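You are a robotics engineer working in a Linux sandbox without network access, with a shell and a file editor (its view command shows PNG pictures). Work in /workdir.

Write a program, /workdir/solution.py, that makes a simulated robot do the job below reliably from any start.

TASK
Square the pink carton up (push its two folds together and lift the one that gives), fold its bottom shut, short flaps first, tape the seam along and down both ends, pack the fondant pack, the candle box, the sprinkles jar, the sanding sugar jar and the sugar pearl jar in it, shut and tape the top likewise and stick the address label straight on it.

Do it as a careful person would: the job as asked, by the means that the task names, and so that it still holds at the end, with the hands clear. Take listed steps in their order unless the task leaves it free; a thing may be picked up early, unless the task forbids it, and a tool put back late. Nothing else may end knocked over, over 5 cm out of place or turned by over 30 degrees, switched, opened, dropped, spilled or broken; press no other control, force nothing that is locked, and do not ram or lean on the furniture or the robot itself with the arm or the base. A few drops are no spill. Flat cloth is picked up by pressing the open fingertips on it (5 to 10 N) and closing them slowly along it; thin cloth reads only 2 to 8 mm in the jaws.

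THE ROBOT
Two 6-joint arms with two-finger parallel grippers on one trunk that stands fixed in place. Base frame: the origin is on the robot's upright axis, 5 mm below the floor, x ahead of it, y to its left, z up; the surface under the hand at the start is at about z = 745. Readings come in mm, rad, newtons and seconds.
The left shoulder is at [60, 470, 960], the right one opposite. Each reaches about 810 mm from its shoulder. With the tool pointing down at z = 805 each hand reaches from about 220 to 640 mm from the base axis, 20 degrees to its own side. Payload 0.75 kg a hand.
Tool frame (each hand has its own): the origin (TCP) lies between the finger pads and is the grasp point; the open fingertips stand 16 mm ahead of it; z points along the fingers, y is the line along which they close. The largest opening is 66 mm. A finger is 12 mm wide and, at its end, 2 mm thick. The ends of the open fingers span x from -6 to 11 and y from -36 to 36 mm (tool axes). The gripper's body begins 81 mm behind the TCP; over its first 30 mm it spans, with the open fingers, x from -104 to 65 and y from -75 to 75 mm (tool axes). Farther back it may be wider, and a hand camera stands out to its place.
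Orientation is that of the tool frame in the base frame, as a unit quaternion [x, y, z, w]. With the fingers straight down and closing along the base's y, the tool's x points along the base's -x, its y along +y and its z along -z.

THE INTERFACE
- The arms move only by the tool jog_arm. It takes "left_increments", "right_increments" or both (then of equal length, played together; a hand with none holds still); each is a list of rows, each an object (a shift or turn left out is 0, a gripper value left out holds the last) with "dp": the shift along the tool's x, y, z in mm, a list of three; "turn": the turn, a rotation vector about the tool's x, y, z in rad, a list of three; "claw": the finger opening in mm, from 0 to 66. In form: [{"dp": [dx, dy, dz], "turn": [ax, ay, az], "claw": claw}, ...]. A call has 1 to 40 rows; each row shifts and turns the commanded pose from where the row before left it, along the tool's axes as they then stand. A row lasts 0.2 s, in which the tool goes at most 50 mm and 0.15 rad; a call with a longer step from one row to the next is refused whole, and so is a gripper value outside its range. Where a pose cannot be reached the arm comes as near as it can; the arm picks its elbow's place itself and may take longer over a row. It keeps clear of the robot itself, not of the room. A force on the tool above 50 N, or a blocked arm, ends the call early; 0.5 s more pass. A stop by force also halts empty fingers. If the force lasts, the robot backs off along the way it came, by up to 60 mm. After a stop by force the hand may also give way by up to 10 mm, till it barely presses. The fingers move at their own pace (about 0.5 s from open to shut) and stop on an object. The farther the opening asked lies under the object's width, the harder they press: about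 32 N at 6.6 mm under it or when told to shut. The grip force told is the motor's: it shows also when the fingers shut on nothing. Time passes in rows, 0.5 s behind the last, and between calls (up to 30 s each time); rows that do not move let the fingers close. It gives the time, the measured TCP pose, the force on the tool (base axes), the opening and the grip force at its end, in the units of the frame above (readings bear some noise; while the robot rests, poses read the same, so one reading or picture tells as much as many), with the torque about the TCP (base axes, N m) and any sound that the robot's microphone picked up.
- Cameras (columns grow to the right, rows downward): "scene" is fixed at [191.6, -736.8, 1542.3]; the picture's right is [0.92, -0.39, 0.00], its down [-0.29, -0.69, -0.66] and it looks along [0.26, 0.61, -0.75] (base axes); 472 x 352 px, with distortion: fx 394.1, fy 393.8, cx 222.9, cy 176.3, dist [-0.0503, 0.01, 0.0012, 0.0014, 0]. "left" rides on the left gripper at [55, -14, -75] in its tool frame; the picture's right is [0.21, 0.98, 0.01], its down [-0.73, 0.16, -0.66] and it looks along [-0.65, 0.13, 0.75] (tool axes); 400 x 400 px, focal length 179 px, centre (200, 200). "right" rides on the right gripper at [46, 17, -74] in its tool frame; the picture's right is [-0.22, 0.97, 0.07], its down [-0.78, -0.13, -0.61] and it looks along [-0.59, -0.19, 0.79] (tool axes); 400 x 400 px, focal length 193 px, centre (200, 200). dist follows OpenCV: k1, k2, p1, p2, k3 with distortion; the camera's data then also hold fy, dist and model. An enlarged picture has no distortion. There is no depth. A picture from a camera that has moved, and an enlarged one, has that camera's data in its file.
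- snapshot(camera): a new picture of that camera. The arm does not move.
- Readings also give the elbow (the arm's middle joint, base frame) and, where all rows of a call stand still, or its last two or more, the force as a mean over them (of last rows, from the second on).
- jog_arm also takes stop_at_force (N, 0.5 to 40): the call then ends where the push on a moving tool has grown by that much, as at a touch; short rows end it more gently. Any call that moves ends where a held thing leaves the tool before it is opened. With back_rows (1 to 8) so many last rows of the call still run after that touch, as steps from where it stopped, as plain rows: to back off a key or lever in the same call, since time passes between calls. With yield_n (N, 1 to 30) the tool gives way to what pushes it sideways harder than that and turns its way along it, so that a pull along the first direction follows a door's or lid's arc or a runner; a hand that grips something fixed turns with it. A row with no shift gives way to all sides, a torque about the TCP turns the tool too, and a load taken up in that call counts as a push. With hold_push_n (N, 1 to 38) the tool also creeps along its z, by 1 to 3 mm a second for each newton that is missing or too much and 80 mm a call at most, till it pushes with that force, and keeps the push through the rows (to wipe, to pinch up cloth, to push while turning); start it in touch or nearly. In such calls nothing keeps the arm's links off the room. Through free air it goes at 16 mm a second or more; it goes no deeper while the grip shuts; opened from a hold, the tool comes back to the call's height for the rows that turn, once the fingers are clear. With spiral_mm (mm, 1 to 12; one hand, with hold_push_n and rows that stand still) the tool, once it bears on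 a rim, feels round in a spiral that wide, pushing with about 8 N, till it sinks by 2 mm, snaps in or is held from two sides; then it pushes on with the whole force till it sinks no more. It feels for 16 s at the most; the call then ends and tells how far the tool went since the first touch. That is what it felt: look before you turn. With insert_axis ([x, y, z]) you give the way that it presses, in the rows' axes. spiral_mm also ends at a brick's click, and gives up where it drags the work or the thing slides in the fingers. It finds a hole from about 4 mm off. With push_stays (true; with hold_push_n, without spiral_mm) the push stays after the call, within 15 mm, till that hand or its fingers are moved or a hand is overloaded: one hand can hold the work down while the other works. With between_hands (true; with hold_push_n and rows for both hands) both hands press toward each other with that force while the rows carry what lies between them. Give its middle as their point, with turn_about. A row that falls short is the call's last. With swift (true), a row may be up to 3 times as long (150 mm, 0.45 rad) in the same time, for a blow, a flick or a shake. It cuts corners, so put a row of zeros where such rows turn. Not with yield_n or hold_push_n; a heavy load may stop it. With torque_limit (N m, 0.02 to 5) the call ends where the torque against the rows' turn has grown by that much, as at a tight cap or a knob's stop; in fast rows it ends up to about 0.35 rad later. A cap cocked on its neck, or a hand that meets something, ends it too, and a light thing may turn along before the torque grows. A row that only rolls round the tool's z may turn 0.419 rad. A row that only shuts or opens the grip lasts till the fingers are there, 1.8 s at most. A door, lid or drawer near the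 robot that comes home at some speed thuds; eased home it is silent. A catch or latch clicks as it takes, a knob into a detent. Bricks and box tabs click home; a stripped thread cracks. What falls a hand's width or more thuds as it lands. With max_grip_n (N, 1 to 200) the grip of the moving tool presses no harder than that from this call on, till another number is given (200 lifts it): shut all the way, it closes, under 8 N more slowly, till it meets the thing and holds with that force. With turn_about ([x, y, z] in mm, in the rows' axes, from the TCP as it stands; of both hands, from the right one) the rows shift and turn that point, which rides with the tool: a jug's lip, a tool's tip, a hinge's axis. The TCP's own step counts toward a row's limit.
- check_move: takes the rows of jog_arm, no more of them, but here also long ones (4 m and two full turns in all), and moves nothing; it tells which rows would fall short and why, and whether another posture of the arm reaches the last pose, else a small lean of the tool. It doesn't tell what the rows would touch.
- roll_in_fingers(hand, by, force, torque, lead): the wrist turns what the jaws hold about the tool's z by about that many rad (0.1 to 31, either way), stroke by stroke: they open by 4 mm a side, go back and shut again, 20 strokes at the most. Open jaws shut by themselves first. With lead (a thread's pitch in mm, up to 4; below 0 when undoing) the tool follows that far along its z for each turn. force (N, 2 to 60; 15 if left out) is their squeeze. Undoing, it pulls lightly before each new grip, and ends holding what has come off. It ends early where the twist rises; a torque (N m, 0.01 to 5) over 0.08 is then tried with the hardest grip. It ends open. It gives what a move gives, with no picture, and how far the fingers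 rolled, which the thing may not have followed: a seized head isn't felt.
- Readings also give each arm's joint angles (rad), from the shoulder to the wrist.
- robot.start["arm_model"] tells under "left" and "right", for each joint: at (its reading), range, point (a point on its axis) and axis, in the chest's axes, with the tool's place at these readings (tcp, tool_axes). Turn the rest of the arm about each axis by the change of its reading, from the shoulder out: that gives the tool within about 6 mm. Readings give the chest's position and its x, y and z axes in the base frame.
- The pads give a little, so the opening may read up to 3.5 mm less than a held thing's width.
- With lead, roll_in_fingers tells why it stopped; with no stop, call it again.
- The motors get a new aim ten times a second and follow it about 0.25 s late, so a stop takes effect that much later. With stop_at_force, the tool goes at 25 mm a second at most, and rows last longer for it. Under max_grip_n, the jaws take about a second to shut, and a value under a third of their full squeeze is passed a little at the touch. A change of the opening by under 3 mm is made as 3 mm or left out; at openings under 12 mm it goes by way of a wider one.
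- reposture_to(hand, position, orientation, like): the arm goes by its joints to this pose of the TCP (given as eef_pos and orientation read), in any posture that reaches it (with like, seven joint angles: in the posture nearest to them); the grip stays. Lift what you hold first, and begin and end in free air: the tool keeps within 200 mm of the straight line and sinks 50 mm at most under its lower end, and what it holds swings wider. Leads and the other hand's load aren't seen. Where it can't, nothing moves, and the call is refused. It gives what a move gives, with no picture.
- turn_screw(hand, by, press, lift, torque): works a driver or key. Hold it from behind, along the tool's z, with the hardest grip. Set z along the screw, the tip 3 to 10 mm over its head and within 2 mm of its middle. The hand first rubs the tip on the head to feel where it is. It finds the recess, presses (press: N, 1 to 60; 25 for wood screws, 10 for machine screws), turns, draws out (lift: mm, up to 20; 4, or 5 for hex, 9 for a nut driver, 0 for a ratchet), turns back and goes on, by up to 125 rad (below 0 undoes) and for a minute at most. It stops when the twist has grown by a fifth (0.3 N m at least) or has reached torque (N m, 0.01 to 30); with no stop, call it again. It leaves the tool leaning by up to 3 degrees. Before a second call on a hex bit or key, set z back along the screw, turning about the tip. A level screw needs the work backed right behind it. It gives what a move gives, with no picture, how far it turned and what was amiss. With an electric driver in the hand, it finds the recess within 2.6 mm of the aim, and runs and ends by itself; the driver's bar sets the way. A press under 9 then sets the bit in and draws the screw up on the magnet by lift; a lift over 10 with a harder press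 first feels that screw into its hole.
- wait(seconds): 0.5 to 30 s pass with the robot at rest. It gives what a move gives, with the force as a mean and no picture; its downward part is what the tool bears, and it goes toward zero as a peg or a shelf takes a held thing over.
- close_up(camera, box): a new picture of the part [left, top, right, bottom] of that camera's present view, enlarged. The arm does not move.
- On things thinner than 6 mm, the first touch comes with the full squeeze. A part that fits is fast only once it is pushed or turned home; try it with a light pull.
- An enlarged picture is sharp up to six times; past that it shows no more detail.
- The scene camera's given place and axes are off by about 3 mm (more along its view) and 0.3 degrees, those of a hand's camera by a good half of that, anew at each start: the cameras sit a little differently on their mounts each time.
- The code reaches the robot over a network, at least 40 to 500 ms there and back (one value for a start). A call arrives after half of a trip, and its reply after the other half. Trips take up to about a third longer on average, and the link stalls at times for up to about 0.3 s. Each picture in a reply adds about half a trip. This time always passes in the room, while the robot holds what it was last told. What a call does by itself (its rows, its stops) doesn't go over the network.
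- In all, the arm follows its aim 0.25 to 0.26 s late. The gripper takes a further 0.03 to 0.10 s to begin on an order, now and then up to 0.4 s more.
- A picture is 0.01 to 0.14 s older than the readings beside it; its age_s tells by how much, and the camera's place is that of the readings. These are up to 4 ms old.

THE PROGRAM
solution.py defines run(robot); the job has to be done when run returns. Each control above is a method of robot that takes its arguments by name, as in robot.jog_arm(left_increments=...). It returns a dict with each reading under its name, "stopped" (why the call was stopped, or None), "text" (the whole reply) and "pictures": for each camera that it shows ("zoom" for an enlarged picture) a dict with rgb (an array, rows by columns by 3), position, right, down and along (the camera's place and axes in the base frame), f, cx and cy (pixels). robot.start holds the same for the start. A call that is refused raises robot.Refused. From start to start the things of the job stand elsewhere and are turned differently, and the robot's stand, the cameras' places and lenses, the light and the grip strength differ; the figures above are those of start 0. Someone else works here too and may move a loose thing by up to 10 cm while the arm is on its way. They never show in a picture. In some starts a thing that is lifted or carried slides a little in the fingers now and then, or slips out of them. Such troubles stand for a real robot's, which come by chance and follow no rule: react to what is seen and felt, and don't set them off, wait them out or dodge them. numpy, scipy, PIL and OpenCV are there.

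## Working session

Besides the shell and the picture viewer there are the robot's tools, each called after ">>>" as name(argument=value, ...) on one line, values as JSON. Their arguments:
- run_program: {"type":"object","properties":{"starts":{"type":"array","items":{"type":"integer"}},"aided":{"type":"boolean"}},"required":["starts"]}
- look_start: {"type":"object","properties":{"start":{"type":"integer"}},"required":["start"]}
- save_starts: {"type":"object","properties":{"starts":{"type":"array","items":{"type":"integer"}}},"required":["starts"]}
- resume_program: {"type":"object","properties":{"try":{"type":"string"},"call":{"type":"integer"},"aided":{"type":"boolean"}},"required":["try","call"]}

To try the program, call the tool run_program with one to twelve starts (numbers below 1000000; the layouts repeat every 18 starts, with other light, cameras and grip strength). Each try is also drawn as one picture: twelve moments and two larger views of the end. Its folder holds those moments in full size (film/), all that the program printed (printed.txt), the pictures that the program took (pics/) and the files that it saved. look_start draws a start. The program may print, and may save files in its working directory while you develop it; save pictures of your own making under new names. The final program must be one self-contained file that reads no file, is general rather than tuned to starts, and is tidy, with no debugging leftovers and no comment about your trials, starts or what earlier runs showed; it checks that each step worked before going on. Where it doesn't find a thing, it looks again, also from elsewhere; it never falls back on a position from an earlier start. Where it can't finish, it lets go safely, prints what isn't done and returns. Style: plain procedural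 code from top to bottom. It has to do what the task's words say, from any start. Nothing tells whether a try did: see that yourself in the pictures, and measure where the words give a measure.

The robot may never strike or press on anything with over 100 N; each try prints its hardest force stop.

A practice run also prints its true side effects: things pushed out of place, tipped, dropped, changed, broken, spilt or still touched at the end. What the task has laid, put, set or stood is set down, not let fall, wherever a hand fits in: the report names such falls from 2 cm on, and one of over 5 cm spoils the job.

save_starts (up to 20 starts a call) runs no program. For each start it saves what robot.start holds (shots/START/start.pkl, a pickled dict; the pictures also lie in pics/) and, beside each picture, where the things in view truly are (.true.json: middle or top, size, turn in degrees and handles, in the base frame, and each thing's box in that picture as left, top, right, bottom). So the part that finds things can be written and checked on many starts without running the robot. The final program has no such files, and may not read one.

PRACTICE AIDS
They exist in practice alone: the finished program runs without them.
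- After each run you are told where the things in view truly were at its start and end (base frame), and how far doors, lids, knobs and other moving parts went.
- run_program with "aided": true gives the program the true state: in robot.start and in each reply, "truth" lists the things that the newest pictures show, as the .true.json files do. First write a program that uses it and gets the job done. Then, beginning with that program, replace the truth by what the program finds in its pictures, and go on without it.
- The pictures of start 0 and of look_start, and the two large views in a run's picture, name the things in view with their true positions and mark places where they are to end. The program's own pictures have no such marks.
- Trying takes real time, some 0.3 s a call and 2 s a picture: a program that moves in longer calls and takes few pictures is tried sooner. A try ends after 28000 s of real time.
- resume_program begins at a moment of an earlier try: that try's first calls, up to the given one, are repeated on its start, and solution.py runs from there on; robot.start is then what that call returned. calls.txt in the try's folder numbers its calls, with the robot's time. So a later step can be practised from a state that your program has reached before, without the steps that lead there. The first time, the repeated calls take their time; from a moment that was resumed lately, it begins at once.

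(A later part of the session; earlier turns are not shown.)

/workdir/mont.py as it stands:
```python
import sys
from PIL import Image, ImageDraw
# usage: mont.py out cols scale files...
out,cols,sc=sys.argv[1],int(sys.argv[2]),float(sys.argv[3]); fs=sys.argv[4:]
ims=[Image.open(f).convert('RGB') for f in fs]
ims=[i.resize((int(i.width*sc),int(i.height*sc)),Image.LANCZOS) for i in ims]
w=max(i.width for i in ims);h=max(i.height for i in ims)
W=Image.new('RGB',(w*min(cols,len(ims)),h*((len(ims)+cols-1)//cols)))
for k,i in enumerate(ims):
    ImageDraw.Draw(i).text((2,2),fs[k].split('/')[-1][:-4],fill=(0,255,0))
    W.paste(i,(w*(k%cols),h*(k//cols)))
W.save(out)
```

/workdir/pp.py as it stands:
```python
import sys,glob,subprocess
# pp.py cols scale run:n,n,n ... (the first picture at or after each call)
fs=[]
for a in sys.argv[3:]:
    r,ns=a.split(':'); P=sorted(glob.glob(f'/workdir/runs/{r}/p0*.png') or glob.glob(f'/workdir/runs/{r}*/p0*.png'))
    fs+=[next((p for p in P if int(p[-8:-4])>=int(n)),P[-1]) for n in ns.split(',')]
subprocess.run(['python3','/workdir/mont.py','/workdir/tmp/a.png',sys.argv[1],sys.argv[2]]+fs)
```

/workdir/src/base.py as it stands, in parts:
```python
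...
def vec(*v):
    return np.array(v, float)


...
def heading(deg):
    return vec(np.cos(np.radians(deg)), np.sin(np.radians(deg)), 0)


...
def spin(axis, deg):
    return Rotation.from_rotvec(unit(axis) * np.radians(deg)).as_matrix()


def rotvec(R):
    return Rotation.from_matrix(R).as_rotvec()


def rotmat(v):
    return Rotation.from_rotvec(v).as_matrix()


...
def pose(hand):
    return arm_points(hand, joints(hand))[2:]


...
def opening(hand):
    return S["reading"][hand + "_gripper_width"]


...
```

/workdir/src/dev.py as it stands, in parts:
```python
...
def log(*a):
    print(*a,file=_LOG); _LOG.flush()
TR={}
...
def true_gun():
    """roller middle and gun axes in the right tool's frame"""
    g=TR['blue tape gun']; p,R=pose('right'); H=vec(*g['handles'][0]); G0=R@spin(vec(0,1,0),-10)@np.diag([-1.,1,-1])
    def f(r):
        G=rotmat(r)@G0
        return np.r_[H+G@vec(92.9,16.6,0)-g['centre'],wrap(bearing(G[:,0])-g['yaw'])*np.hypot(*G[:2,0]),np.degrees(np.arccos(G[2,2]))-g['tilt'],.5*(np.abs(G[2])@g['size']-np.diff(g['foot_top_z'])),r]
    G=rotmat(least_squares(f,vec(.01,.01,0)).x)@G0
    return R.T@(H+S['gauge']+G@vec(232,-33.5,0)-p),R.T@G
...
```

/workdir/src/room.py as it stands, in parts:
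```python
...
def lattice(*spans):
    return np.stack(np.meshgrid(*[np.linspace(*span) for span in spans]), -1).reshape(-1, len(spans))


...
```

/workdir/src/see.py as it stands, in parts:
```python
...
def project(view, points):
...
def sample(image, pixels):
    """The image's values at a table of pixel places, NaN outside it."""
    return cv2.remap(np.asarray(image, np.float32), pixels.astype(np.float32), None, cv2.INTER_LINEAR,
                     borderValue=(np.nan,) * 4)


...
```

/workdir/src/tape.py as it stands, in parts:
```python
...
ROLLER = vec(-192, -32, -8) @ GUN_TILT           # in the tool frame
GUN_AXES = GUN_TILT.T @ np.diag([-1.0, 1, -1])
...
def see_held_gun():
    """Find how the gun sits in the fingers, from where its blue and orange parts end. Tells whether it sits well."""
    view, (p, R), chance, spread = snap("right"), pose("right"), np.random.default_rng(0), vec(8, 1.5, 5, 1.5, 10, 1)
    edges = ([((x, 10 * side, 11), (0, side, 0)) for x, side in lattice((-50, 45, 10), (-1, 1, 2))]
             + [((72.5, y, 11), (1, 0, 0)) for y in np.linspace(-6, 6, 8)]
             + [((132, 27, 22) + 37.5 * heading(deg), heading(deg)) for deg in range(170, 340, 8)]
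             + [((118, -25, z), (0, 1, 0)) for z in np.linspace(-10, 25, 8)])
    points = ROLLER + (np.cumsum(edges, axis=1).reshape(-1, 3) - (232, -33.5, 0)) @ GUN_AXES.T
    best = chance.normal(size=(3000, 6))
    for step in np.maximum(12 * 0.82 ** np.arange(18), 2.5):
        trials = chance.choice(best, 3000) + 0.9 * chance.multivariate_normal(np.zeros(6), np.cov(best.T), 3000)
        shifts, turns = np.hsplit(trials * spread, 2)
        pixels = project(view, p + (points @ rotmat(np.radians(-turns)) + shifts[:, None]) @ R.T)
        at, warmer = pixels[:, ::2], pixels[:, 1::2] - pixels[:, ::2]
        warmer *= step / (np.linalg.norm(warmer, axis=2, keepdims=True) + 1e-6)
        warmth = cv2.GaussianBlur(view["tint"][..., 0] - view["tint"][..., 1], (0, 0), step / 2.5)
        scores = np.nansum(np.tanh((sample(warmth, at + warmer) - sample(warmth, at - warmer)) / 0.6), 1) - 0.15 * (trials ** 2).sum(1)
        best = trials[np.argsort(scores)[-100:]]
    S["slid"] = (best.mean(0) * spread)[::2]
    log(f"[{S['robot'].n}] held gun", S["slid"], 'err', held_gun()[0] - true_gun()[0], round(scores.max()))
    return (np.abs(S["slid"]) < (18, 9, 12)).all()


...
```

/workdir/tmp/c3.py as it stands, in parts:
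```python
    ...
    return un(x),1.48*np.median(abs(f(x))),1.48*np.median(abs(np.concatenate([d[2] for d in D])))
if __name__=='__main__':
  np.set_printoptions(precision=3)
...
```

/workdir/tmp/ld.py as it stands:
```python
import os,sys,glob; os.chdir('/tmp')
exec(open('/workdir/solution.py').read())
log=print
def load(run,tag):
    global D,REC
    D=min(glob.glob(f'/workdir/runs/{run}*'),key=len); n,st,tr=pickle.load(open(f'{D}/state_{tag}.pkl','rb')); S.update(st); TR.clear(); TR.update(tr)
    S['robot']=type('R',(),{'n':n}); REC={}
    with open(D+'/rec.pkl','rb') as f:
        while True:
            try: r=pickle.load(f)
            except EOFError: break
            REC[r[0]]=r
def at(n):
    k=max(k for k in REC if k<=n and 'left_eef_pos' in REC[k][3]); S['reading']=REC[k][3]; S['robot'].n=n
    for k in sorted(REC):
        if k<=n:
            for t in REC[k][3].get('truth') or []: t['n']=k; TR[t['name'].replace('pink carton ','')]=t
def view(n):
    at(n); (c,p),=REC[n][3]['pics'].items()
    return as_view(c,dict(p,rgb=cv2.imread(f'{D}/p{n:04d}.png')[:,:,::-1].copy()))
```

```bash
cd /workdir && grep -h "held gun" runs/148_start75/log.txt | cut -c1-100; for d in runs/148_start*; do echo -n "$d: "; grep -h "held gun" $d/log.txt | awk '{printf "%s ",$NF}'; echo; done; python3 pp.py 4 0.9 148_start75:213,324,327 148_start73:$(grep -h "held gun" runs/148_start73/log.txt | sed -n 2p | sed 's/\].*//; s/\[//')
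```

```text
[196] held gun [7.3 7.8 1.2] err [ 3.4 -1.4  4.7] 23
[213] held gun [6.8 7.4 2.4] err [ 2.8 -4.3  8.3] 23
[216] held gun [7.  7.8 2.2] err [ 1.6 -1.4 10.1] 23
[289] held gun [ 3.8  0.9 -0.6] err [ 5.5 -2.3 -3.6] 21
[324] held gun [-13.4   6.8  17.1] err [-18.9 -23.3  52.6] 15
[327] held gun [-12.2   5.4  15.5] err [-16.  -24.1  43.4] 17
[404] held gun [ 4.4  4.2 -1. ] err [ 4.3 -0.2 -3.6] 23
[426] held gun [-7.   8.5 13.8] err [-13.1 -23.8  42.2] 16
[429] held gun [-9.3  8.9 15.5] err [-16.2 -22.8  47.5] 17
[502] held gun [0.6 4.3 6.5] err [1.1 2.9 5.4] 24
[530] held gun [-9.2  6.8 13.8] err [ -8.  -32.   28.8] 15
[533] held gun [-16.5   9.9  17.5] err [-14.5 -29.2  41.4] 17
[536] held gun [-3.6  4.2 12.5] err [  4.5 -17.2  -0.7] 28
[539] held gun [-3.7  5.3 17.9] err [ 2.6  2.4 -4.4] 33
runs/148_start72: 30 30 31 31 28 31 
runs/148_start73: 23 22 24 24 18 28 30 26 16 29 29 22 16 30 24 22 25 
runs/148_start74: 30 30 31 29 31 31 
runs/148_start75: 23 23 23 21 15 17 23 16 17 24 15 17 28 33 
runs/148_start76: 23 24 26 25 25 27 
runs/148_start77: 23 28 29 24 29 30 
runs/148_start79: 28 28 31 26 28 28 
runs/148_start80: 24 26 27 24 27 26 
runs/148_start82: 27 25 29 27 28 30 
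runs/148_start85: 26 30 31 21 25 25 
runs/148_start86: 30 27 30 26 26 28 
runs/148_start87: 29 24 29 30 23 27 29 
```

View /workdir/tmp/a.png

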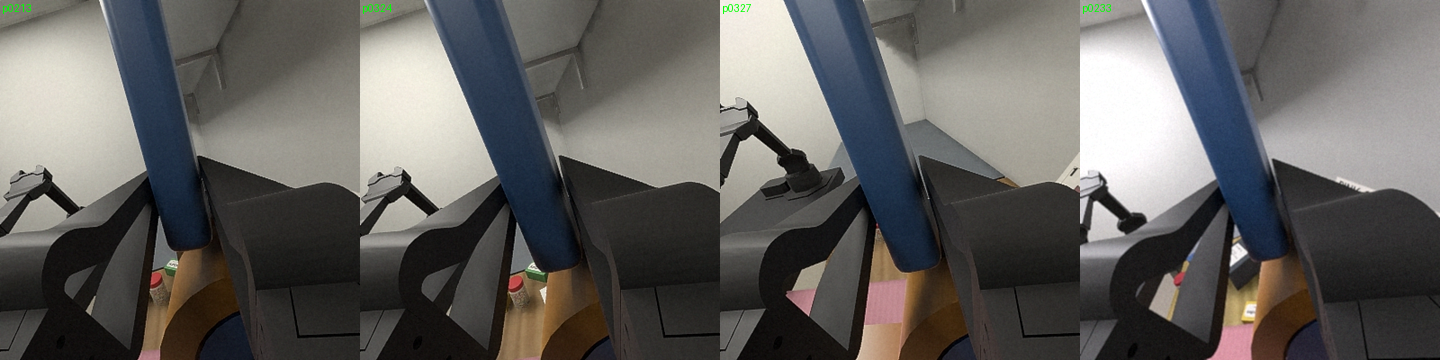

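```bash
cd /workdir && grep -n "def true_gun" -A12 src/dev.py | cut -c1-260; cat > tmp/t12.py <<'EOF'
exec(open('/workdir/tmp/ld.py').read())
import re,copy
out=[]
for f in sorted(glob.glob('/workdir/runs/14[2468]_start*/log.txt')):
    ns=[int(n) for n in re.findall(r'\[(\d+)\] held gun',open(f).read())]
    if not ns: continue
    run=f.split('/')[-2]; load(run,'bshut')
    for n in ns:
        v=view(n); t=TR['blue tape gun']
        if t['n']==n: out.append((run,n,{k:x for k,x in v.items()},pose('right'),true_gun(),opening('right')))
pickle.dump(out,open('/workdir/tmp/guns.pkl','wb')); print(len(out), out[0][2].keys(), out[0][4])
EOF
python3 -W ignore tmp/t12.py; ls -la tmp/guns.pkl
```

```text
96:def true_gun():
97-    """roller middle and gun axes in the right tool's frame"""
98-    g=TR['blue tape gun']; p,R=pose('right'); H=vec(*g['handles'][0]); G0=R@spin(vec(0,1,0),-10)@np.diag([-1.,1,-1])
99-    def f(r):
100-        G=rotmat(r)@G0
101-        return np.r_[H+G@vec(92.9,16.6,0)-g['centre'],wrap(bearing(G[:,0])-g['yaw'])*np.hypot(*G[:2,0]),np.degrees(np.arccos(G[2,2]))-g['tilt'],.5*(np.abs(G[2])@g['size']-np.diff(g['foot_top_z'])),r]
102-    G=rotmat(least_squares(f,vec(.01,.01,0)).x)@G0
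103-    return R.T@(H+S['gauge']+G@vec(232,-33.5,0)-p),R.T@G
104-def gunrep(C,a,m):
105-    P,G=true_gun(); p,R=pose('right'); log('   roller',np.array([a,m,UP])@(p+R@P-C),'in hand',(P-ROLLER).round(),np.degrees(rotvec(G@np.diag([-1.,1,-1]))),'lean %.1f'%np.degrees(np.arctan2((R@G)[:,0]@a,-(R@G)[2,0])),'skew %.1f cant %.1f'%(np.degrees((R@G)[
106-def gauge():
107-    """shift from the true frame to the program's, by the flat carton"""
108-    O,F,th=true_carton(); S['gauge']=vec(*S['flat'][:2],S['table']+3)-O-75*F[:,0]; log('gauge',S['gauge'])
192 dict_keys(['camera', 'rgb', 'f', 'fy', 'cx', 'cy', 'dist', 'q', 'mount', 'smooth', 'tint', 'light', 'eye', 'axes']) (array([-180.5,  -30.7,  -71.8]), array([[-0.9,  0. ,  0.3],
       [ 0. ,  1. , -0. ],
       [-0.3, -0. , -0.9]]))
-rw-r--r-- 1 agent agent 829633061 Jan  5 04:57 tmp/guns.pkl
```

```bash
cd /workdir && cat > tmp/t13.py <<'EOF'
import pickle,numpy as np
G=pickle.load(open('/workdir/tmp/guns.pkl','rb'))
for g in G:
    for k in ('smooth','light'): g[2].pop(k,None)
    g[2]['tint']=g[2]['tint'].astype(np.float32); g[2]['rgb']=np.asarray(g[2]['rgb']).astype(np.uint8) if g[2]['rgb'].max()>2 else (g[2]['rgb']*255).astype(np.uint8)
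pickle.dump(G,open('/workdir/tmp/guns.pkl','wb'))
EOF
python3 tmp/t13.py; cat > tmp/t14.py <<'EOF'
exec(open('/workdir/tmp/ld.py').read())
import time
G=pickle.load(open('/workdir/tmp/guns.pkl','rb'))
def est(view,p,R,spread,seed=0):
    chance=np.random.default_rng(seed)
    edges = ([((x, 10 * side, 11), (0, side, 0)) for x, side in lattice((-50, 45, 10), (-1, 1, 2))]
             + [((72.5, y, 11), (1, 0, 0)) for y in np.linspace(-6, 6, 8)]
             + [((132, 27, 22) + 37.5 * heading(deg), heading(deg)) for deg in range(170, 340, 8)]
             + [((118, -25, z), (0, 1, 0)) for z in np.linspace(-10, 25, 8)])
    points = ROLLER + (np.cumsum(edges, axis=1).reshape(-1, 3) - (232, -33.5, 0)) @ GUN_AXES.T
    best = chance.normal(size=(3000, 6))
    for step in np.maximum(12 * 0.82 ** np.arange(18), 2.5):
        trials = chance.choice(best, 3000) + 0.9 * chance.multivariate_normal(np.zeros(6), np.cov(best.T), 3000)
        shifts, turns = np.hsplit(trials * spread, 2)
        pixels = project(view, p + (points @ rotmat(np.radians(-turns)) + shifts[:, None]) @ R.T)
        at, warmer = pixels[:, ::2], pixels[:, 1::2] - pixels[:, ::2]
        warmer *= step / (np.linalg.norm(warmer, axis=2, keepdims=True) + 1e-6)
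        warmth = cv2.GaussianBlur(view["tint"][..., 0] - view["tint"][..., 1], (0, 0), step / 2.5)
        scores = np.nansum(np.tanh((sample(warmth, at + warmer) - sample(warmth, at - warmer)) / 0.6), 1) - 0.15 * (trials ** 2).sum(1)
        best = trials[np.argsort(scores)[-100:]]
    return best.mean(0)*spread,scores.max()
if __name__=='__main__':
  for spread in eval(sys.argv[1]):
    E=[]
    for run,n,v,(p,R),(P,A),w in G:
        e,sc=est(v,p,R,vec(*spread)); t=np.degrees(rotvec(A@GUN_AXES.T))
        E.append([e[4]-t[1],e[5]-t[2],t[2],t[1],sc,t[0],*(spin(vec(0,1,0),e[4])@ROLLER+(e[0],0,e[2])-P)])
    E=np.array(E); print(spread,'pitch rms %.2f max %.1f; twist rms %.2f; lateral rms %.1f max %.1f'%(np.sqrt((E[:,0]**2).mean()),abs(E[:,0]).max(),np.sqrt((E[:,1]**2).mean()),np.sqrt((E[:,8]**2).mean()),abs(E[:,8]).max()),'twist range',E[:,2].min().round(1),E[:,2].max().round(1),'roll sd',E[:,5].std().round(1))
    print('   ',[(G[i][0][2:].replace('start',''),G[i][1],int(E[i,8])) for i in np.argsort(-abs(E[:,8]))[:9]])
EOF
(python3 -W ignore tmp/t14.py "[(8,1.5,5,1.5,10,1),(8,1.5,5,1.5,10,5)]" & python3 -W ignore tmp/t14.py "[(8,1.5,3,3,8,5),(6,1,2,3,8,5)]"; wait)
```

```text
(8, 1.5, 5, 1.5, 10, 1) pitch rms 2.79 max 14.6; twist rms 1.15; lateral rms 9.2 max 52.6 twist range -9.6 4.1 roll sd 1.9
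    [('8_75', 324, 52), ('8_75', 429, 47), ('8_75', 327, 43), ('8_75', 426, 42), ('8_75', 533, 41), ('8_73', 571, 34), ('8_73', 343, 32), ('8_75', 530, 28), ('8_73', 456, 20)]
(8, 1.5, 5, 1.5, 10, 5) pitch rms 1.07 max 2.9; twist rms 0.63; lateral rms 3.5 max 9.6 twist range -9.6 4.1 roll sd 1.9
    [('4_56', 313, -9), ('8_73', 346, -9), ('4_56', 755, -9), ('8_80', 230, -9), ('8_73', 211, -9), ('2_43', 704, -8), ('8_87', 740, -8), ('8_87', 256, -8), ('8_75', 196, -8)]
(8, 1.5, 3, 3, 8, 5) pitch rms 1.49 max 14.7; twist rms 0.84; lateral rms 3.9 max 26.6 twist range -9.6 4.1 roll sd 1.9
    [('8_87', 243, 26), ('8_87', 256, -10), ('4_56', 313, -9), ('4_56', 755, -9), ('8_73', 346, -9), ('8_73', 211, -8), ('8_73', 236, 8), ('8_75', 429, 8), ('8_86', 611, 7)]
(6, 1, 2, 3, 8, 5) pitch rms 1.84 max 18.1; twist rms 0.84; lateral rms 4.1 max 32.7 twist range -9.6 4.1 roll sd 1.9
    [('8_87', 243, 32), ('8_75', 216, 10), ('8_87', 256, -10), ('4_56', 313, -9), ('8_73', 346, -9), ('8_75', 213, 9), ('8_72', 232, 8), ('8_86', 611, 7), ('2_50', 572, 7)]
```

```bash
cd /workdir && sed -i 's/vec(8, 1.5, 5, 1.5, 10, 1)/vec(8, 1.5, 5, 1.5, 10, 5)/' src/tape.py && sed -i 's/e,sc=est(v,p,R,vec(\*spread))/e,sc=est(v,p,R,vec(*spread[:6]),spread[6])/' tmp/t14.py && (python3 -W ignore tmp/t14.py "[(8,1.5,5,1.5,10,5,1)]" & python3 -W ignore tmp/t14.py "[(8,1.5,5,1.5,10,5,2)]"; wait); python3 tmp/t10.py 148 | grep -h "_73\|FAIL" | cut -c1-160; cat src/goods.py
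```

```text
(8, 1.5, 5, 1.5, 10, 5, 2) pitch rms 1.01 max 3.1; twist rms 0.65; lateral rms 3.3 max 11.0 twist range -9.6 4.1 roll sd 1.9
    [('8_87', 256, -11), ('4_56', 313, -9), ('8_73', 346, -9), ('4_56', 755, -9), ('4_56', 195, -8), ('8_86', 611, 7), ('8_75', 196, -7), ('8_73', 349, -7), ('8_80', 679, -7)]
(8, 1.5, 5, 1.5, 10, 5, 1) pitch rms 1.02 max 2.6; twist rms 0.64; lateral rms 3.4 max 9.6 twist range -9.6 4.1 roll sd 1.9
    [('4_56', 313, -9), ('8_73', 346, -9), ('4_56', 755, -9), ('8_80', 230, -9), ('8_73', 211, -8), ('4_56', 195, -8), ('8_87', 256, -8), ('8_86', 611, 7), ('8_73', 349, -7)]
148_73 far y -1 M1.35 tw -5 | look p  1 tw -5 est  3 | top y -4 p  5 rips1 | near y 76 p 27 M1.27 cant-11 FAIL tape [1.0, 1.0, 0.41, 0.0]
148_73 far y 22 M1.23 tw -1 | look p 17 tw -1 est 13 | top y  9 p 17 rips0 | near y 37 p 27 M1.49 cant -5 FAIL tape [1.0, 1.0, 1.0, 0.0]
148_73 far y 26 M1.31 tw -1 | look p 19 tw -0 est 13 | top y  9 p 19 rips0 | near y 37 p 30 M1.69 cant -4 FAIL tape [1.0, 1.0, 1.0, 0.0]
148_73 far y  4 M1.41 tw-10 | look p 14 tw -3 est 14 | top y  7 p 15 rips1 | near y 28 p 22 M1.54 cant -5 
148_73 far y  4 M1.08 tw -3 | look p -0 tw -2 est  1 | top y  4 p  0 rips1 | near y  3 p  0 M1.10 cant  1 
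148_75 far y -8 M1.09 tw -2 | look p -2 tw -1 est  2 | top y-14 p -3 rips1 | near y-22 p -4 M1.22 cant  3 FAIL tape [1.0, 1.0, 1.0, 0.0]
148_75 far y  6 M1.27 tw -8 | look p  3 tw -8 est 17 | top y-55 p  1 rips0 | near y-18 p 13 M1.46 cant  0 FAIL tape [1.0, 1.0, 1.0, 0.0]
148_75 far y  6 M1.47 tw -8 | look p  2 tw -7 est 14 | top y 24 p 20 rips0 | near y -9 p 19 M0.55 cant -3 FAIL tape [1.0, 1.0, 1.0, 0.0]
148_75 far y-28 M1.36 tw -6 | look p 17 tw -0 est 14 | top y  9 p 19 rips0 FAIL tape [1.0, 1.0, 1.0, 0.0]


# ---------------------------------------------------------------- the goods

GRIP_FORCE = {"fondant pack": 9, "candle box": 6, "red jar": 15, "blue jar": 15, "white jar": 15}
STRAIGHT = [(0, 0)]                                                 # how far a grip leans about the tool's x and y
TILTS = [(0, tilt) for tilt in (0, -20, 20, -35, 35, -45, 45)]
LEANS = lattice((-15, 15, 3), (-20, 20, 3))
PLACES = {"fondant pack": (0, -8), "candle box": (0, -8), "red jar": (64, -34), "blue jar": (64, 36), "white jar": (-64, 0)}
SPARE_PLACES = [(-64, -34), (-64, 36), (64, 36), (64, -34)]


def carton_blocks(box, folds):
    """The carton's body and its upper flaps, which are folded in by the angles given."""
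    C, a, m = box
    height = C[2] - S["table"]
    blocks = [block(C - height / 2 * UP, np.column_stack([a, m, UP]), (226, 156, height))]
    for flap, angle in folds.items():
        out, side, hinge, length = flap_hinge(box, flap)
        ray = spin(np.cross(out, UP), angle) @ UP
        blocks.append(block(hinge + 37.5 * ray, np.column_stack([side, ray, np.cross(side, ray)]), (length, 75, 12)))
    return blocks


def grip_point(thing):
    if thing["lying"]:
        return thing["centre"] + 14 * thing["axes"][:, 0] + 4 * UP
    return thing["centre"] + (thing["size"][2] / 2 - (5 if thing["round"] else 1)) * UP


def claw_for(thing):
    return min(thing["size"][1] + (18 if "walls" in thing else 30), 66)


def rights(thing, R):
    """Whether a lying jar can be stood up with this grip."""
    return thing["lying"] and R[:, 2] @ thing["axes"][:, 0] < -0.5


def best_grip(hand, thing, others, tilts):
    """The clearest way for a hand to take a thing from above, as its merit and the tool's axes."""
    p, grips, others = grip_point(thing), [(-1000, None)], thing.get("walls", others)
    for yaw in range(0, 360, 15) if thing["round"] else (0, 22, -22, 180, 202, 158):
        for lean, tilt in LEANS if "walls" in thing and tilts is TILTS else tilts:
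            R = aim(-UP, x=spin(UP, yaw) @ thing["axes"][:, 0]) @ rotmat(np.radians((lean, tilt, 0)))
            if reaches(hand, way(p - 80 * R[:, 2], R), way(p, R), way(p + 60 * UP, R)):
                room = gaps(np.vstack([hand_points(p - back * R[:, 2], R, claw_for(thing)) for back in (0, 30, 60)]), others).min()
                grips.append((min(room, 25) - 0.15 * abs(tilt) - 0.3 * abs(lean) - 0.2 * max(stretch(hand, p, R) - 570, 0)
                              - abs(posture(hand, way(p, R))[5]) - 12 * (yaw % 15 > 0) + 20 * (room > 3 and rights(thing, R)), R))
    return max(grips, key=lambda grip: grip[0])


def aloft(hand, p, R, height):
    """A way point above p, drawn in toward the shoulder as far as the arm needs."""
    p, inward = vec(p[0], p[1], max(p[2], S["table"] + height)), unit(vec(60 - p[0], 470 * SIDE[hand] - p[1], 0))
    while stretch(hand, p, R) > 585:
        p = p + 5 * inward
    return way(p, R)


def holds(hand, thing):
    return abs(opening(hand) - thing["size"][1]) < 11


def pick(hand, name, tilts):
    """Look at a thing from close above, take it and lift it. Gives the tool's axes, or None if that did not work."""
    thing = S["things"][name]
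    p, R = grip_point(thing), best_grip(hand, thing, obstacles(name), tilts)[1]
    if R is None:
        raise Failed(f"the {name} is out of reach")
    over = way(p - 80 * R[:, 2], R, 66)
    travel(**{hand: [aloft(hand, *aimed(hand), 210), onto(hand, dict(aloft(hand, over["p"], R, 210), claw=66), over), over]})
    if "walls" not in thing and not look_for(name, hand):
        return None
    turned = 0 if thing["round"] else wrap(bearing(S["things"][name]["axes"][:, 0]) - bearing(thing["axes"][:, 0]), 180)
    thing, R = S["things"][name], spin(UP, turned) @ R
    if np.linalg.norm(grip_point(thing) - p) > 12 or abs(turned) > 10:
        return None
    p = grip_point(thing)
    travel(**{hand: way(p - 40 * R[:, 2], R, claw_for(thing))})
    move(**{hand: [way(p), way()]}, speed=90)
    move(**{hand: [way(claw=0)] + [way()] * 4}, max_grip_n=GRIP_FORCE[name])
    rep('grip ' + name, hand)
    if holds(hand, thing):
        move(**{hand: way(p + 50 * UP)}, speed=120)
    if holds(hand, thing):
        note(name, S["seen"][name] + (0, 0, wrap(bearing(R[:, 1]) + 90 - S["seen"][name][2], 180), 0, 0, 0))
        S["held"] = name, hand, p, R
        return R
    let_go(hand, 66)
    search(name)
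    return None


def let_go(hand, claw, strip=0):
    """Open the hand and draw it back; first it goes `strip` deeper, which frees what clings to a finger."""
    (p, R), S["held"] = aimed(hand), None
    move(**{hand: [way(claw=claw), way(), way(), way(p - strip * UP), way(), way(p), way(p - 50 * R[:, 2]), aloft(hand, p - 50 * R[:, 2], R, 210)]},
         speed=120, max_grip_n=200)


def put(hand, name, places, R, height):
    """Carry a thing to the first of the places where it goes all the way down. Gives that place, or None if it slipped out."""
    thing = S["things"][name]
    for p in places:
        above = way(p + 60 * UP, R)
        travel(**{hand: aloft(hand, *aimed(hand), height)})
        if holds(hand, thing):
            travel(**{hand: [onto(hand, aloft(hand, p, R, height), above), above]})
        if holds(hand, thing):
            press_on(hand, [way(p), way()], speed=60)
        rep('put', hand)
        arrived = holds(hand, thing)
        if not arrived or pose(hand)[0][2] < p[2] + 12:
            let_go(hand, min(max(opening(hand), thing["size"][1]) + 10, 66), 9)
            return p if arrived else None
    raise Failed(f"the {name} does not go down into its place")


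def ease(name):
    """How well each hand can take a thing where it stands."""
    return {hand: best_grip(hand, S["things"][name], obstacles(name), TILTS)[0] for hand in HANDS}


def shift(name, spots):
    """Take a thing to the best of the spots: each is a place on the table, its merit and the turns allowed there.

    A lying jar is stood up on the way, or else laid down with its lid toward the arm."""
    grips = ease(name)
    hand, other = HANDS if grips["left"] > min(grips["right"], 0) else HANDS[::-1]
    stand_back([other])
    R = pick(hand, name, TILTS)
    if R is not None:
        thing, others, ways = S["things"][name], obstacles(name), []
        tip, size = np.eye(3), S["seen"][name][3:]
        if rights(thing, R):
            tip, size = spin(thing["axes"][:, 1], -90), size[::-1]
        R, grip = tip @ R, tip @ (grip_point(thing) - thing["centre"]) + UP
        body = lattice((-0.5, 0.5, 4), (-0.5, 0.5, 3), (-0.3, 0.5, 3)) * size @ thing["axes"].T
        for spot, merit, yaws in sorted(spots, key=lambda spot: -spot[1]) + [(thing["centre"], -200, [S["seen"][name][2], *range(0, 360, 30)])]:
            if ways and merit + 24 < max(w[0] for w in ways):
                break
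            centre = vec(spot[0], spot[1], S["table"] + size[2] / 2)
            if shape_of(name, size) == "lying jar":
                yaws = bearing(vec(60, 470 * SIDE[hand], 0) - centre) + vec(0, -45, 45)
            for yaw in yaws:
                Q = spin(UP, yaw - S["seen"][name][2])
                p = centre + Q @ grip
                if reaches(hand, way(p - 50 * Q @ R[:, 2], Q @ R), way(p + 50 * UP, Q @ R), way(p, Q @ R)):
                    room = gaps(np.vstack([centre + body @ Q.T] + [hand_points(p + up * UP, Q @ R, 60) for up in (0, 40)]), others).min()
                    ways.append((min(room, 25, 8 * room - 21) + merit - abs(posture(hand, way(p, Q @ R))[5]), p, yaw, Q))
        if not ways:
            raise Failed(f"there is no place to set the {name} down")
        merit, p, yaw, Q = max(ways, key=lambda w: w[0])
        log('shift', name, hand, round(merit), p)
        spare = [w[1] for w in ways if w[2] == yaw and w[0] > merit - 25 and np.linalg.norm(w[1] - p) > 70]
        p = put(hand, name, [p] + spare[:1] + [vec(*thing["centre"][:2], p[2])], Q @ R, size[2] + (175 if "height" in S else 95))
        if p is None:
            search(name)
        else:
            note(name, np.r_[(p - Q @ grip)[:2], yaw, size])
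    stand_back([hand])


def free_spots(name, zones):
    """Spots on the left of the table, the better the farther they lie from the zones."""
    half, height = S["things"][name]["size"][[0, 2]] * (0.5, 1)
    places = lattice((200, 640, 19), (0, 440, 19), (S["table"] + 20, 0, 1))
    places = places[(on_table(places) > half + 10) & (gaps(np.array([places, places + (height - 20) * UP]), obstacles(name)).min(0) > half + 8)]
    merits = (0.2 * np.minimum(gaps(places, zones + [handover_zone()]), 70) - 60 * (gaps(places, zones) < half + 8)
              - 0.02 * np.linalg.norm(places[:, :2] - (330, 200), axis=1))
    return [(place, merit, range(0, 360, 30)) for place, merit in zip(places, merits)]


def clear(zones, but=None):
    """Take the goods that stand in the zones to the side."""
    for _ in range(10):
        names = [name for name in GRIP_FORCE if name in S["things"] and name != but and gaps(footprint(S["things"][name]), zones).min() < 0]
        if not names:
            return
        name = max(names, key=lambda name: max(ease(name).values()))
        shift(name, free_spots(name, zones))
    raise Failed("no room could be made on the table")


def handover_zone():
    """Where the left hand sets the goods down for the right one."""
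    return block(S["work"] + (-75, 185, 0), spin(UP, -15), (120, 100, 200))


def hand_over(name):
    """Bring a thing to where the right hand can take it from straight above."""
    thing, zones = S["things"][name], [handover_zone()]
    clear(zones, name)
    for margin in ((40, 110, 200), (120, 140, 200)):
        if max(ease(name).values()) < 3 and "walls" not in thing:
            clear(zones + [dict(thing, size=thing["size"] + margin)], name)
    places = zones[0]["centre"] + lattice((-40, 40, 5), (-30, 15, 4), (thing["size"][2] / 2, 0, 1)) @ zones[0]["axes"].T
    yaws = S["yaw"] + 90 + np.arange(0, 360, 30 if thing["round"] else 180)
    merits = [best_grip("right", dict(thing, centre=place, axes=spin(UP, yaws[0])), obstacles(name), STRAIGHT)[0] for place in places]
    shift(name, [(place, 2 * min(merit, 18) + 0.3 * min(inside, 90), yaws) for place, merit, inside in zip(places, merits, on_table(places))
                 if inside > 28 and stretch("right", place + thing["size"][2] / 2 * UP, aim(-UP, x=heading(0))) < 584] + free_spots(name, [thing]))


def not_pink(view):
    return closed(likeness(view, S["pink"][view["camera"]] + (0.05, 0), (0.17, 0.08)) < 0.3)


def packed_goods():
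    """The room that the goods in the carton take."""
    C, a, m = carton_box()
    axes = np.column_stack([a, m, UP])
    return [block(C + axes @ place, axes, size[[1, 0, 2]], "jar" in name) for name, (place, size) in S["packed"].items()]


def search_carton(name):
    """Look into the carton from four sides for a thing that has fallen in. Tells whether it was found."""
    C, a, m = set_carton(12, 60)
    axes, jar, votes = np.column_stack([a, m, UP]), "jar" in name, []
    cells = np.stack(np.meshgrid(np.arange(-94, -5, 4), np.arange(-108, 109, 3), np.arange(-72, 73, 3), indexing="ij"), -1)[..., [1, 2, 0]]
    grid = C + cells @ axes.T
    for s, t in ((-60, -50), (-60, 50), (25, 28), (80, -35)):
        travel(right=onto("right", looking(C + axes @ (s, t, 75), C + axes @ (max(s, -25), 0, -70), 0)))
        view = snap("right")
        packs = coloured(view, "green") + coloured(view, "yellow") > 0
        shown = np.where((view["light"] < 80) | packs & jar, np.nan, not_pink(view) if jar else coloured(view, KINDS[name][0]))
        eye = (view["eye"] - C) @ axes
        at_rim = cells + (eye - cells) * cells[..., 2:] / (cells[..., 2:] - eye[2])
        votes.append(np.where((np.abs(at_rim[..., :2]) < (108, 73)).all(-1), [sample(shown, project(view, level)) for level in grid], np.nan))
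    stand_back(["right"])
    filled = np.nansum(votes, 0) > np.maximum(np.isfinite(votes).sum(0) - 0.5, 1.5)
    filled &= gaps(grid, [dict(good, size=good["size"] + (12, 12, 200)) for good in packed_goods() if jar]) > 0
    cuts = []
    for level, points in zip(filled, grid):
        count, labels = cv2.connectedComponents(np.uint8(swollen(~swollen(closed(level) == 0, 2), 2)))
        cuts.append(max([points[labels == k] for k in range(1, count + 1)], key=len))
    cut = [cut for cut in cuts if len(cut) >= 0.8 * max(map(len, cuts))][-1]
    log(f"[{S['robot'].n}] inside?", name, list(map(len, cuts)))
    if len(cut) < 70:
        return False
    spreads, ways = np.linalg.eigh(np.cov(cut[:, :2].T))
    size = min(sides(name), key=lambda size: abs(np.log(size[0] / size[1] * np.sqrt(spreads[0] / spreads[1]))))
    note(name, np.r_[cut.mean(0)[:2], bearing(ways[:, 1]), size])
    thing = S["things"][name]
    thing["centre"][2] = max(cut[0, 2] - size[2] / 2, thing["centre"][2] + 4)
    thing["walls"] = packed_goods() + [block(C + axes @ (*middle, -50), axes, (300, 300, 100)) for middle in ((260, 0), (-260, 0), (0, 225), (0, -225))]
    inside_log(name, thing)
    return True


def stands_at(p):
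    """Whether something shows in the carton at this place."""
    see_carton()
    view = snap("right")
    return sample(not_pink(view), project(view, p + lattice((-15, 15, 7), (-15, 15, 7), (0, 0, 1))[None])).mean() > 0.3


def pack_one(name):
    for _ in range(12):
        box = C, a, m = set_carton(18, 60)
        S["carton blocks"] = carton_blocks(box, dict(zip(FLAPS, S["standing"][4:])))
        stand_back(["left"])
        if S["things"][name]["lying"]:
            shift(name, free_spots(name, []))
        elif best_grip("right", S["things"][name], obstacles(name), STRAIGHT)[0] < 6:
            hand_over(name)
        elif pick("right", name, STRAIGHT) is not None:
            thing = S["things"][name]
            height = grip_point(thing)[2] + 8 + (name == "candle box") * S["seen"]["fondant pack"][5]
            places = [vec(*(C + s * a + t * m)[:2], height) for s, t in [PLACES[name]] + SPARE_PLACES * thing["round"]]
            p = put("right", name, places, aim(-UP, x=-m), thing["size"][2] + 180)
            if p is not None and stands_at(p):
                S["packed"][name] = np.array([a, m, UP]) @ (p + thing["centre"] - grip_point(thing) - C), thing["size"]
                return
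            if np.linalg.norm((aimed("right")[0] - C)[:2]) > 130 or not search_carton(name):
                search(name)
    raise Failed(f"the {name} could not be packed")


def pack():
    S.setdefault("packed", {})
    for name in [name for name in GRIP_FORCE if name in S["things"]]:
        pack_one(name)
        del S["things"][name]
        mark(name.split()[0])
    S["carton blocks"] = []
    stand_back()
```

```bash
cd /workdir && (awk '/MARK survey/,/MARK square/' runs/148_start73/log.txt | grep -v "carton\|TRUE" | head -22; echo ...; awk '/MARK splay/,/MARK fondant/' runs/148_start73/log.txt | grep -v "carton\|TRUE\|restate" | head -60) | sed 's/  */ /g' | cut -c1-150
```

```text
MARK survey call 39 t 49.1 04:12:42
slide 11.0 8.0 [[431.0, -258.0, -88.0], [408.0, -259.0, -91.0], [385.0, -260.0, -95.0]]
slide 11.0 8.0 [[431.0, -258.0, -88.0], [408.0, -259.0, -91.0], [385.0, -260.0, -95.0]]
[44] seen red jar [303. -37. -90.] err [ 1.7 -0.3 0. ] sc 0.82 [0.1 0.1] jar 0.97 0.00
[47] grip red jar t=73.2 | l p[303 -36 795] e[ 0 0 -3] F[0 1 3] M[-1 0 -1] w44.4
shift red jar left 36 [273.3 195.6 799.9]
[51] put t=79.9 | l p[273 195 800] e[0 0 0] F[ 0 -1 3] M[1 1 0] w44.4
[57] seen white jar [388. 58. -90.] err [ 1.3 -0.2 0. ] sc 0.74 [0.1 0.1] jar 0.92 0.00
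[60] grip white jar t=96.3 | l p[388 58 794] e[ 1 1 -3] F[ 1 -1 3] M[1 0 0] w43.9
shift white jar left 37 [395.6 268.9 798.3]
[64] put t=102.6 | l p[395 268 797] e[0 0 0] F[0 0 3] M[1 1 0] w43.9
 [70] heard: thud, thud
[72] slid t=116.4 | r p[ 393 -296 764] e[13 -4 1] F[19 0 11] M[-1 2 2] w63.2
[74] restate right [ 2 -41 -24 1 21 -3] [ 2 -27 -16 2 0 -3]
goal [ 385. -260. -95.] meant [ 385. -260. -95.]
[84] nudged t=130.2 | r p[ 506 -312 752] e[ 2 -4 -1] F[14 3 -6] M[-1 1 2] w0.0
goal [ 385. -260. -95.] meant [ 382.7 -249.7 -94.2]
at 8.007961550875393
push 18 366
[108] 100 t=159.4 | l p[398 -52 745] e[ 2 3 -3] F[3 8 6] M[-14 1 1] w0.0 | r p[ 377 -229 908] e[1 0 4] F[ -6 -13 13] M[-5 1 1] w66.0
[112] 135 t=166.9 | l p[408 65 933] e[ 0 3 -4] F[ 8 -7 -2] M[ 0 -1 1] w0.0 | r p[ 386 -159 878] e[ 4 24 20] F[ 1 8 26] M[-8 1 4] w62.2
MARK square call 119 t 176.1 04:14:43
...
MARK splay call 683 t 926.5 04:30:06
[699] seen red jar [277. 195. -90.] err [0.3 0.2 0. ] sc 0.82 [0.1 0.1] jar 0.96 0.00
[702] grip red jar t=952.8 | l p[277 195 799] e[1 1 0] F[0 0 4] M[ 0 1 -1] w44.2
shift red jar left 35 [346.7 342.2 799.9]
[706] put t=961.3 | l p[344 341 799] e[-2 -1 -1] F[ 1 -1 4] M[1 1 1] w44.2
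[712] seen white jar [363. 169. -90.] err [ 0.6 -33.6 0. ] sc 0.38 [0.8 0.8] jar 0.03 0.08
[725] seen white jar [354. 199. -90.] err [-8.7 -3.7 0. ] sc 0.40 [0.2 0.2] jar 0.73 0.25
[725] seen white jar [363. 204. -16.] err [0.8 1.8 0. ] sc 0.66 [0.1 0.2] lying jar 0.94 0.21
lid [-2.2 -2.2 nan -2.4 -8.6] [ -0.5 nan -2.7 -2.5 -15. ]
[730] seen white jar [362. 201. -13.] err [-1.2 -1.5 0. ] sc 0.65 [0.1 0.1] lying jar 0.96 0.07
lid [ nan -7.8] [ -0.7 -13.6]
[733] grip white jar t=1004.4 | l p[383 187 780] e[ 9 -10 18] F[-5 3 25] M[-2 1 2] w50.7
[747] seen white jar [358. 197. -90.] err [-0.2 -4.7 0. ] sc 0.40 [0.2 0.2] jar 0.73 0.25
[747] seen white jar [360. 202. -16.] err [1.4 0.3 0. ] sc 0.70 [0.1 0.2] lying jar 0.97 0.20
lid [ nan -2. -3.3 -3.4 -9.6] [ -0.7 nan -2.3 -2.2 -11.7]
[752] seen white jar [357. 200. -16.] err [-1.3 -1.2 0. ] sc 0.62 [0. 0.1] lying jar 0.98 0.11
lid [ nan -8.6] [ -0.6 -13.2]
[755] grip white jar t=1039.4 | l p[377 184 781] e[ 7 -12 18] F[-1 2 29] M[-3 8 -1] w51.3
[769] seen white jar [350. 182. -90.] err [ -5.8 -17.7 0. ] sc 0.39 [0.2 0.3] jar 0.60 0.34
[769] seen white jar [359. 201. -13.] err [3.2 1.7 0. ] sc 0.71 [0.1 0.2] lying jar 0.94 0.16
lid [ -2.4 nan -3.2 -2.9 -13.2] [-0.9 nan -2.4 -4.9 -9.8]
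[774] seen white jar [354. 199. -15.] err [-1.2 -0.8 0. ] sc 0.60 [0.1 0.1] lying jar 0.96 0.08
lid [ nan -9.9] [ -0.6 -13.4]
[779] seen white jar [355. 199. -14.] err [-0.8 -0.5 0. ] sc 0.62 [0.1 0.1] lying jar 0.96 0.07
lid [ nan -10.] [ -0.7 -12.7]
[782] grip white jar t=1083.5 | l p[374 183 780] e[ 6 -12 18] F[-4 0 26] M[-3 7 1] w51.9
[796] seen white jar [354. 179. -90.] err [ 0.2 -19.4 0. ] sc 0.39 [0.2 0.2] jar 0.60 0.35
[796] seen white jar [357. 198. -12.] err [2.9 0.1 0. ] sc 0.70 [0.1 0.2] lying jar 0.96 0.15
lid [ -1.7 -2.2 -4.1 -3. -13.7] [-0.8 nan -2.4 -1.9 -9.9]
[801] seen white jar [352. 197. -12.] err [-1.4 -1.2 0. ] sc 0.56 [0.1 0.1] lying jar 0.95 0.08
lid [ nan -10.4] [ -0.9 -13.3]
[806] seen white jar [352. 197. -12.] err [-1.2 -1.5 0. ] sc 0.61 [0.1 0.1] lying jar 0.97 0.08
lid [ nan -10.1] [ -0.6 -12.9]
[809] grip white jar t=1123.5 | l p[374 180 780] e[ 8 -14 18] F[-5 3 23] M[-6 2 0] w43.2
shift white jar left 33 [463.1 330.5 763.8]
[813] put t=1133.5 | l p[469 327 780] e[ 6 -3 17] F[-11 3 28] M[ 0 4 -1] w41.1
 [814] stopped in row 5 (left hand): the held thing left the tool; the commanded pose is now the measured one
[815] put t=1137.0 | l p[466 329 966] e[0 0 0] F[ 0 0 -4] M[ 1 -2 -1] w0.0
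[828] seen white jar [460. 309. -90.] err [-12. -9.5 0. ] sc 0.64 [0.2 0.2] jar 0.70 0.09
[828] seen white jar [474. 319. -85.] err [2.5 0.7 0. ] sc 0.78 [0.2 0.2] lying jar 0.74 0.13
[833] seen fondant pack [377. 131. -62.] err [0.2 0.4 0.8] sc 0.81 [0.1 0.1] box 0.98 0.00
[834] seen fondant pack [377. 131. -63.] err [ 0.7 0.3 -0.4] sc 0.80 [0.1 0.1] box 1.00 0.00
[844] seen fondant pack [377. 130. -63.] err [ 0.6 -0.2 -0.1] sc 0.81 [0.1 0.1] box 0.99 0.00
[845] seen fondant pack [377. 131. -63.] err [ 0.7 0.5 -0. ] sc 0.78 [0.1 0.1] box 1.00 0.00
 [847] stopped in row 4 (left hand): the force on the tool passed its limit at 63 N (the readings are from after the stop); the commanded pose is now 
RETRY pack Stopped('a hand was stopped in row 4 (left hand): the force on the tool passed its limit at 63 N (the readings are from after the stop); th
[863] seen fondant pack [377. 130. -63.] err [ 0.1 0.1 -0.4] sc 0.82 [0.1 0.1] box 0.99 0.00
[864] seen fondant pack [376. 131. -63.] err [-0.3 0.4 -0.1] sc 0.79 [0.1 0.1] box 1.00 0.00
[867] grip fondant pack t=1204.9 | l p[386 126 780] e[10 -4 13] F[-5 2 22] M[ 4 -3 1] w46.1
[881] seen fondant pack [384. 137. -64.] err [ 2.8 -0.9 0.2] sc 0.88 [0.1 0.2] box 0.96 0.00
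[881] seen fondant pack [380. 135. -63.] err [-2.1 -3.1 0.8] sc 0.74 [0.2 0.2] box 0.94 0.15
[891] seen fondant pack [382. 138. -65.] err [ 0.3 -0.6 -0.6] sc 0.82 [0.1 0.1] box 0.99 0.00
[892] seen fondant pack [382. 139. -64.] err [ 0.1 0.4 -0.2] sc 0.78 [0.1 0.1] box 1.00 0.00
[895] grip fondant pack t=1243.8 | l p[384 131 781] e[ 3 -7 14] F[-3 0 19] M[ 5 -3 1] w45.6
[909] seen fondant pack [386. 139. -66.] err [ 3.8 -0.4 -0.7] sc 0.86 [0.2 0.2] box 0.95 0.00
[909] seen fondant pack [382. 138. -67.] err [-0.6 -1.7 -2.3] sc 0.73 [0.2 0.2] box 0.94 0.15
[919] seen fondant pack [383. 140. -66.] err [ 0.3 0.3 -0.6] sc 0.82 [0.1 0.1] box 0.99 0.00
[920] seen fondant pack [383. 140. -66.] err [ 0. 0.6 -0.8] sc 0.78 [0.1 0.1] box 1.00 0.00
[923] grip fondant pack t=1282.9 | l p[385 131 781] e[ 2 -8 14] F[-3 1 21] M[ 5 -2 1] w43.9
[937] seen fondant pack [387. 140. -64.] err [ 2.9 -1.4 0.5] sc 0.86 [0.2 0.2] box 0.92 0.01
```

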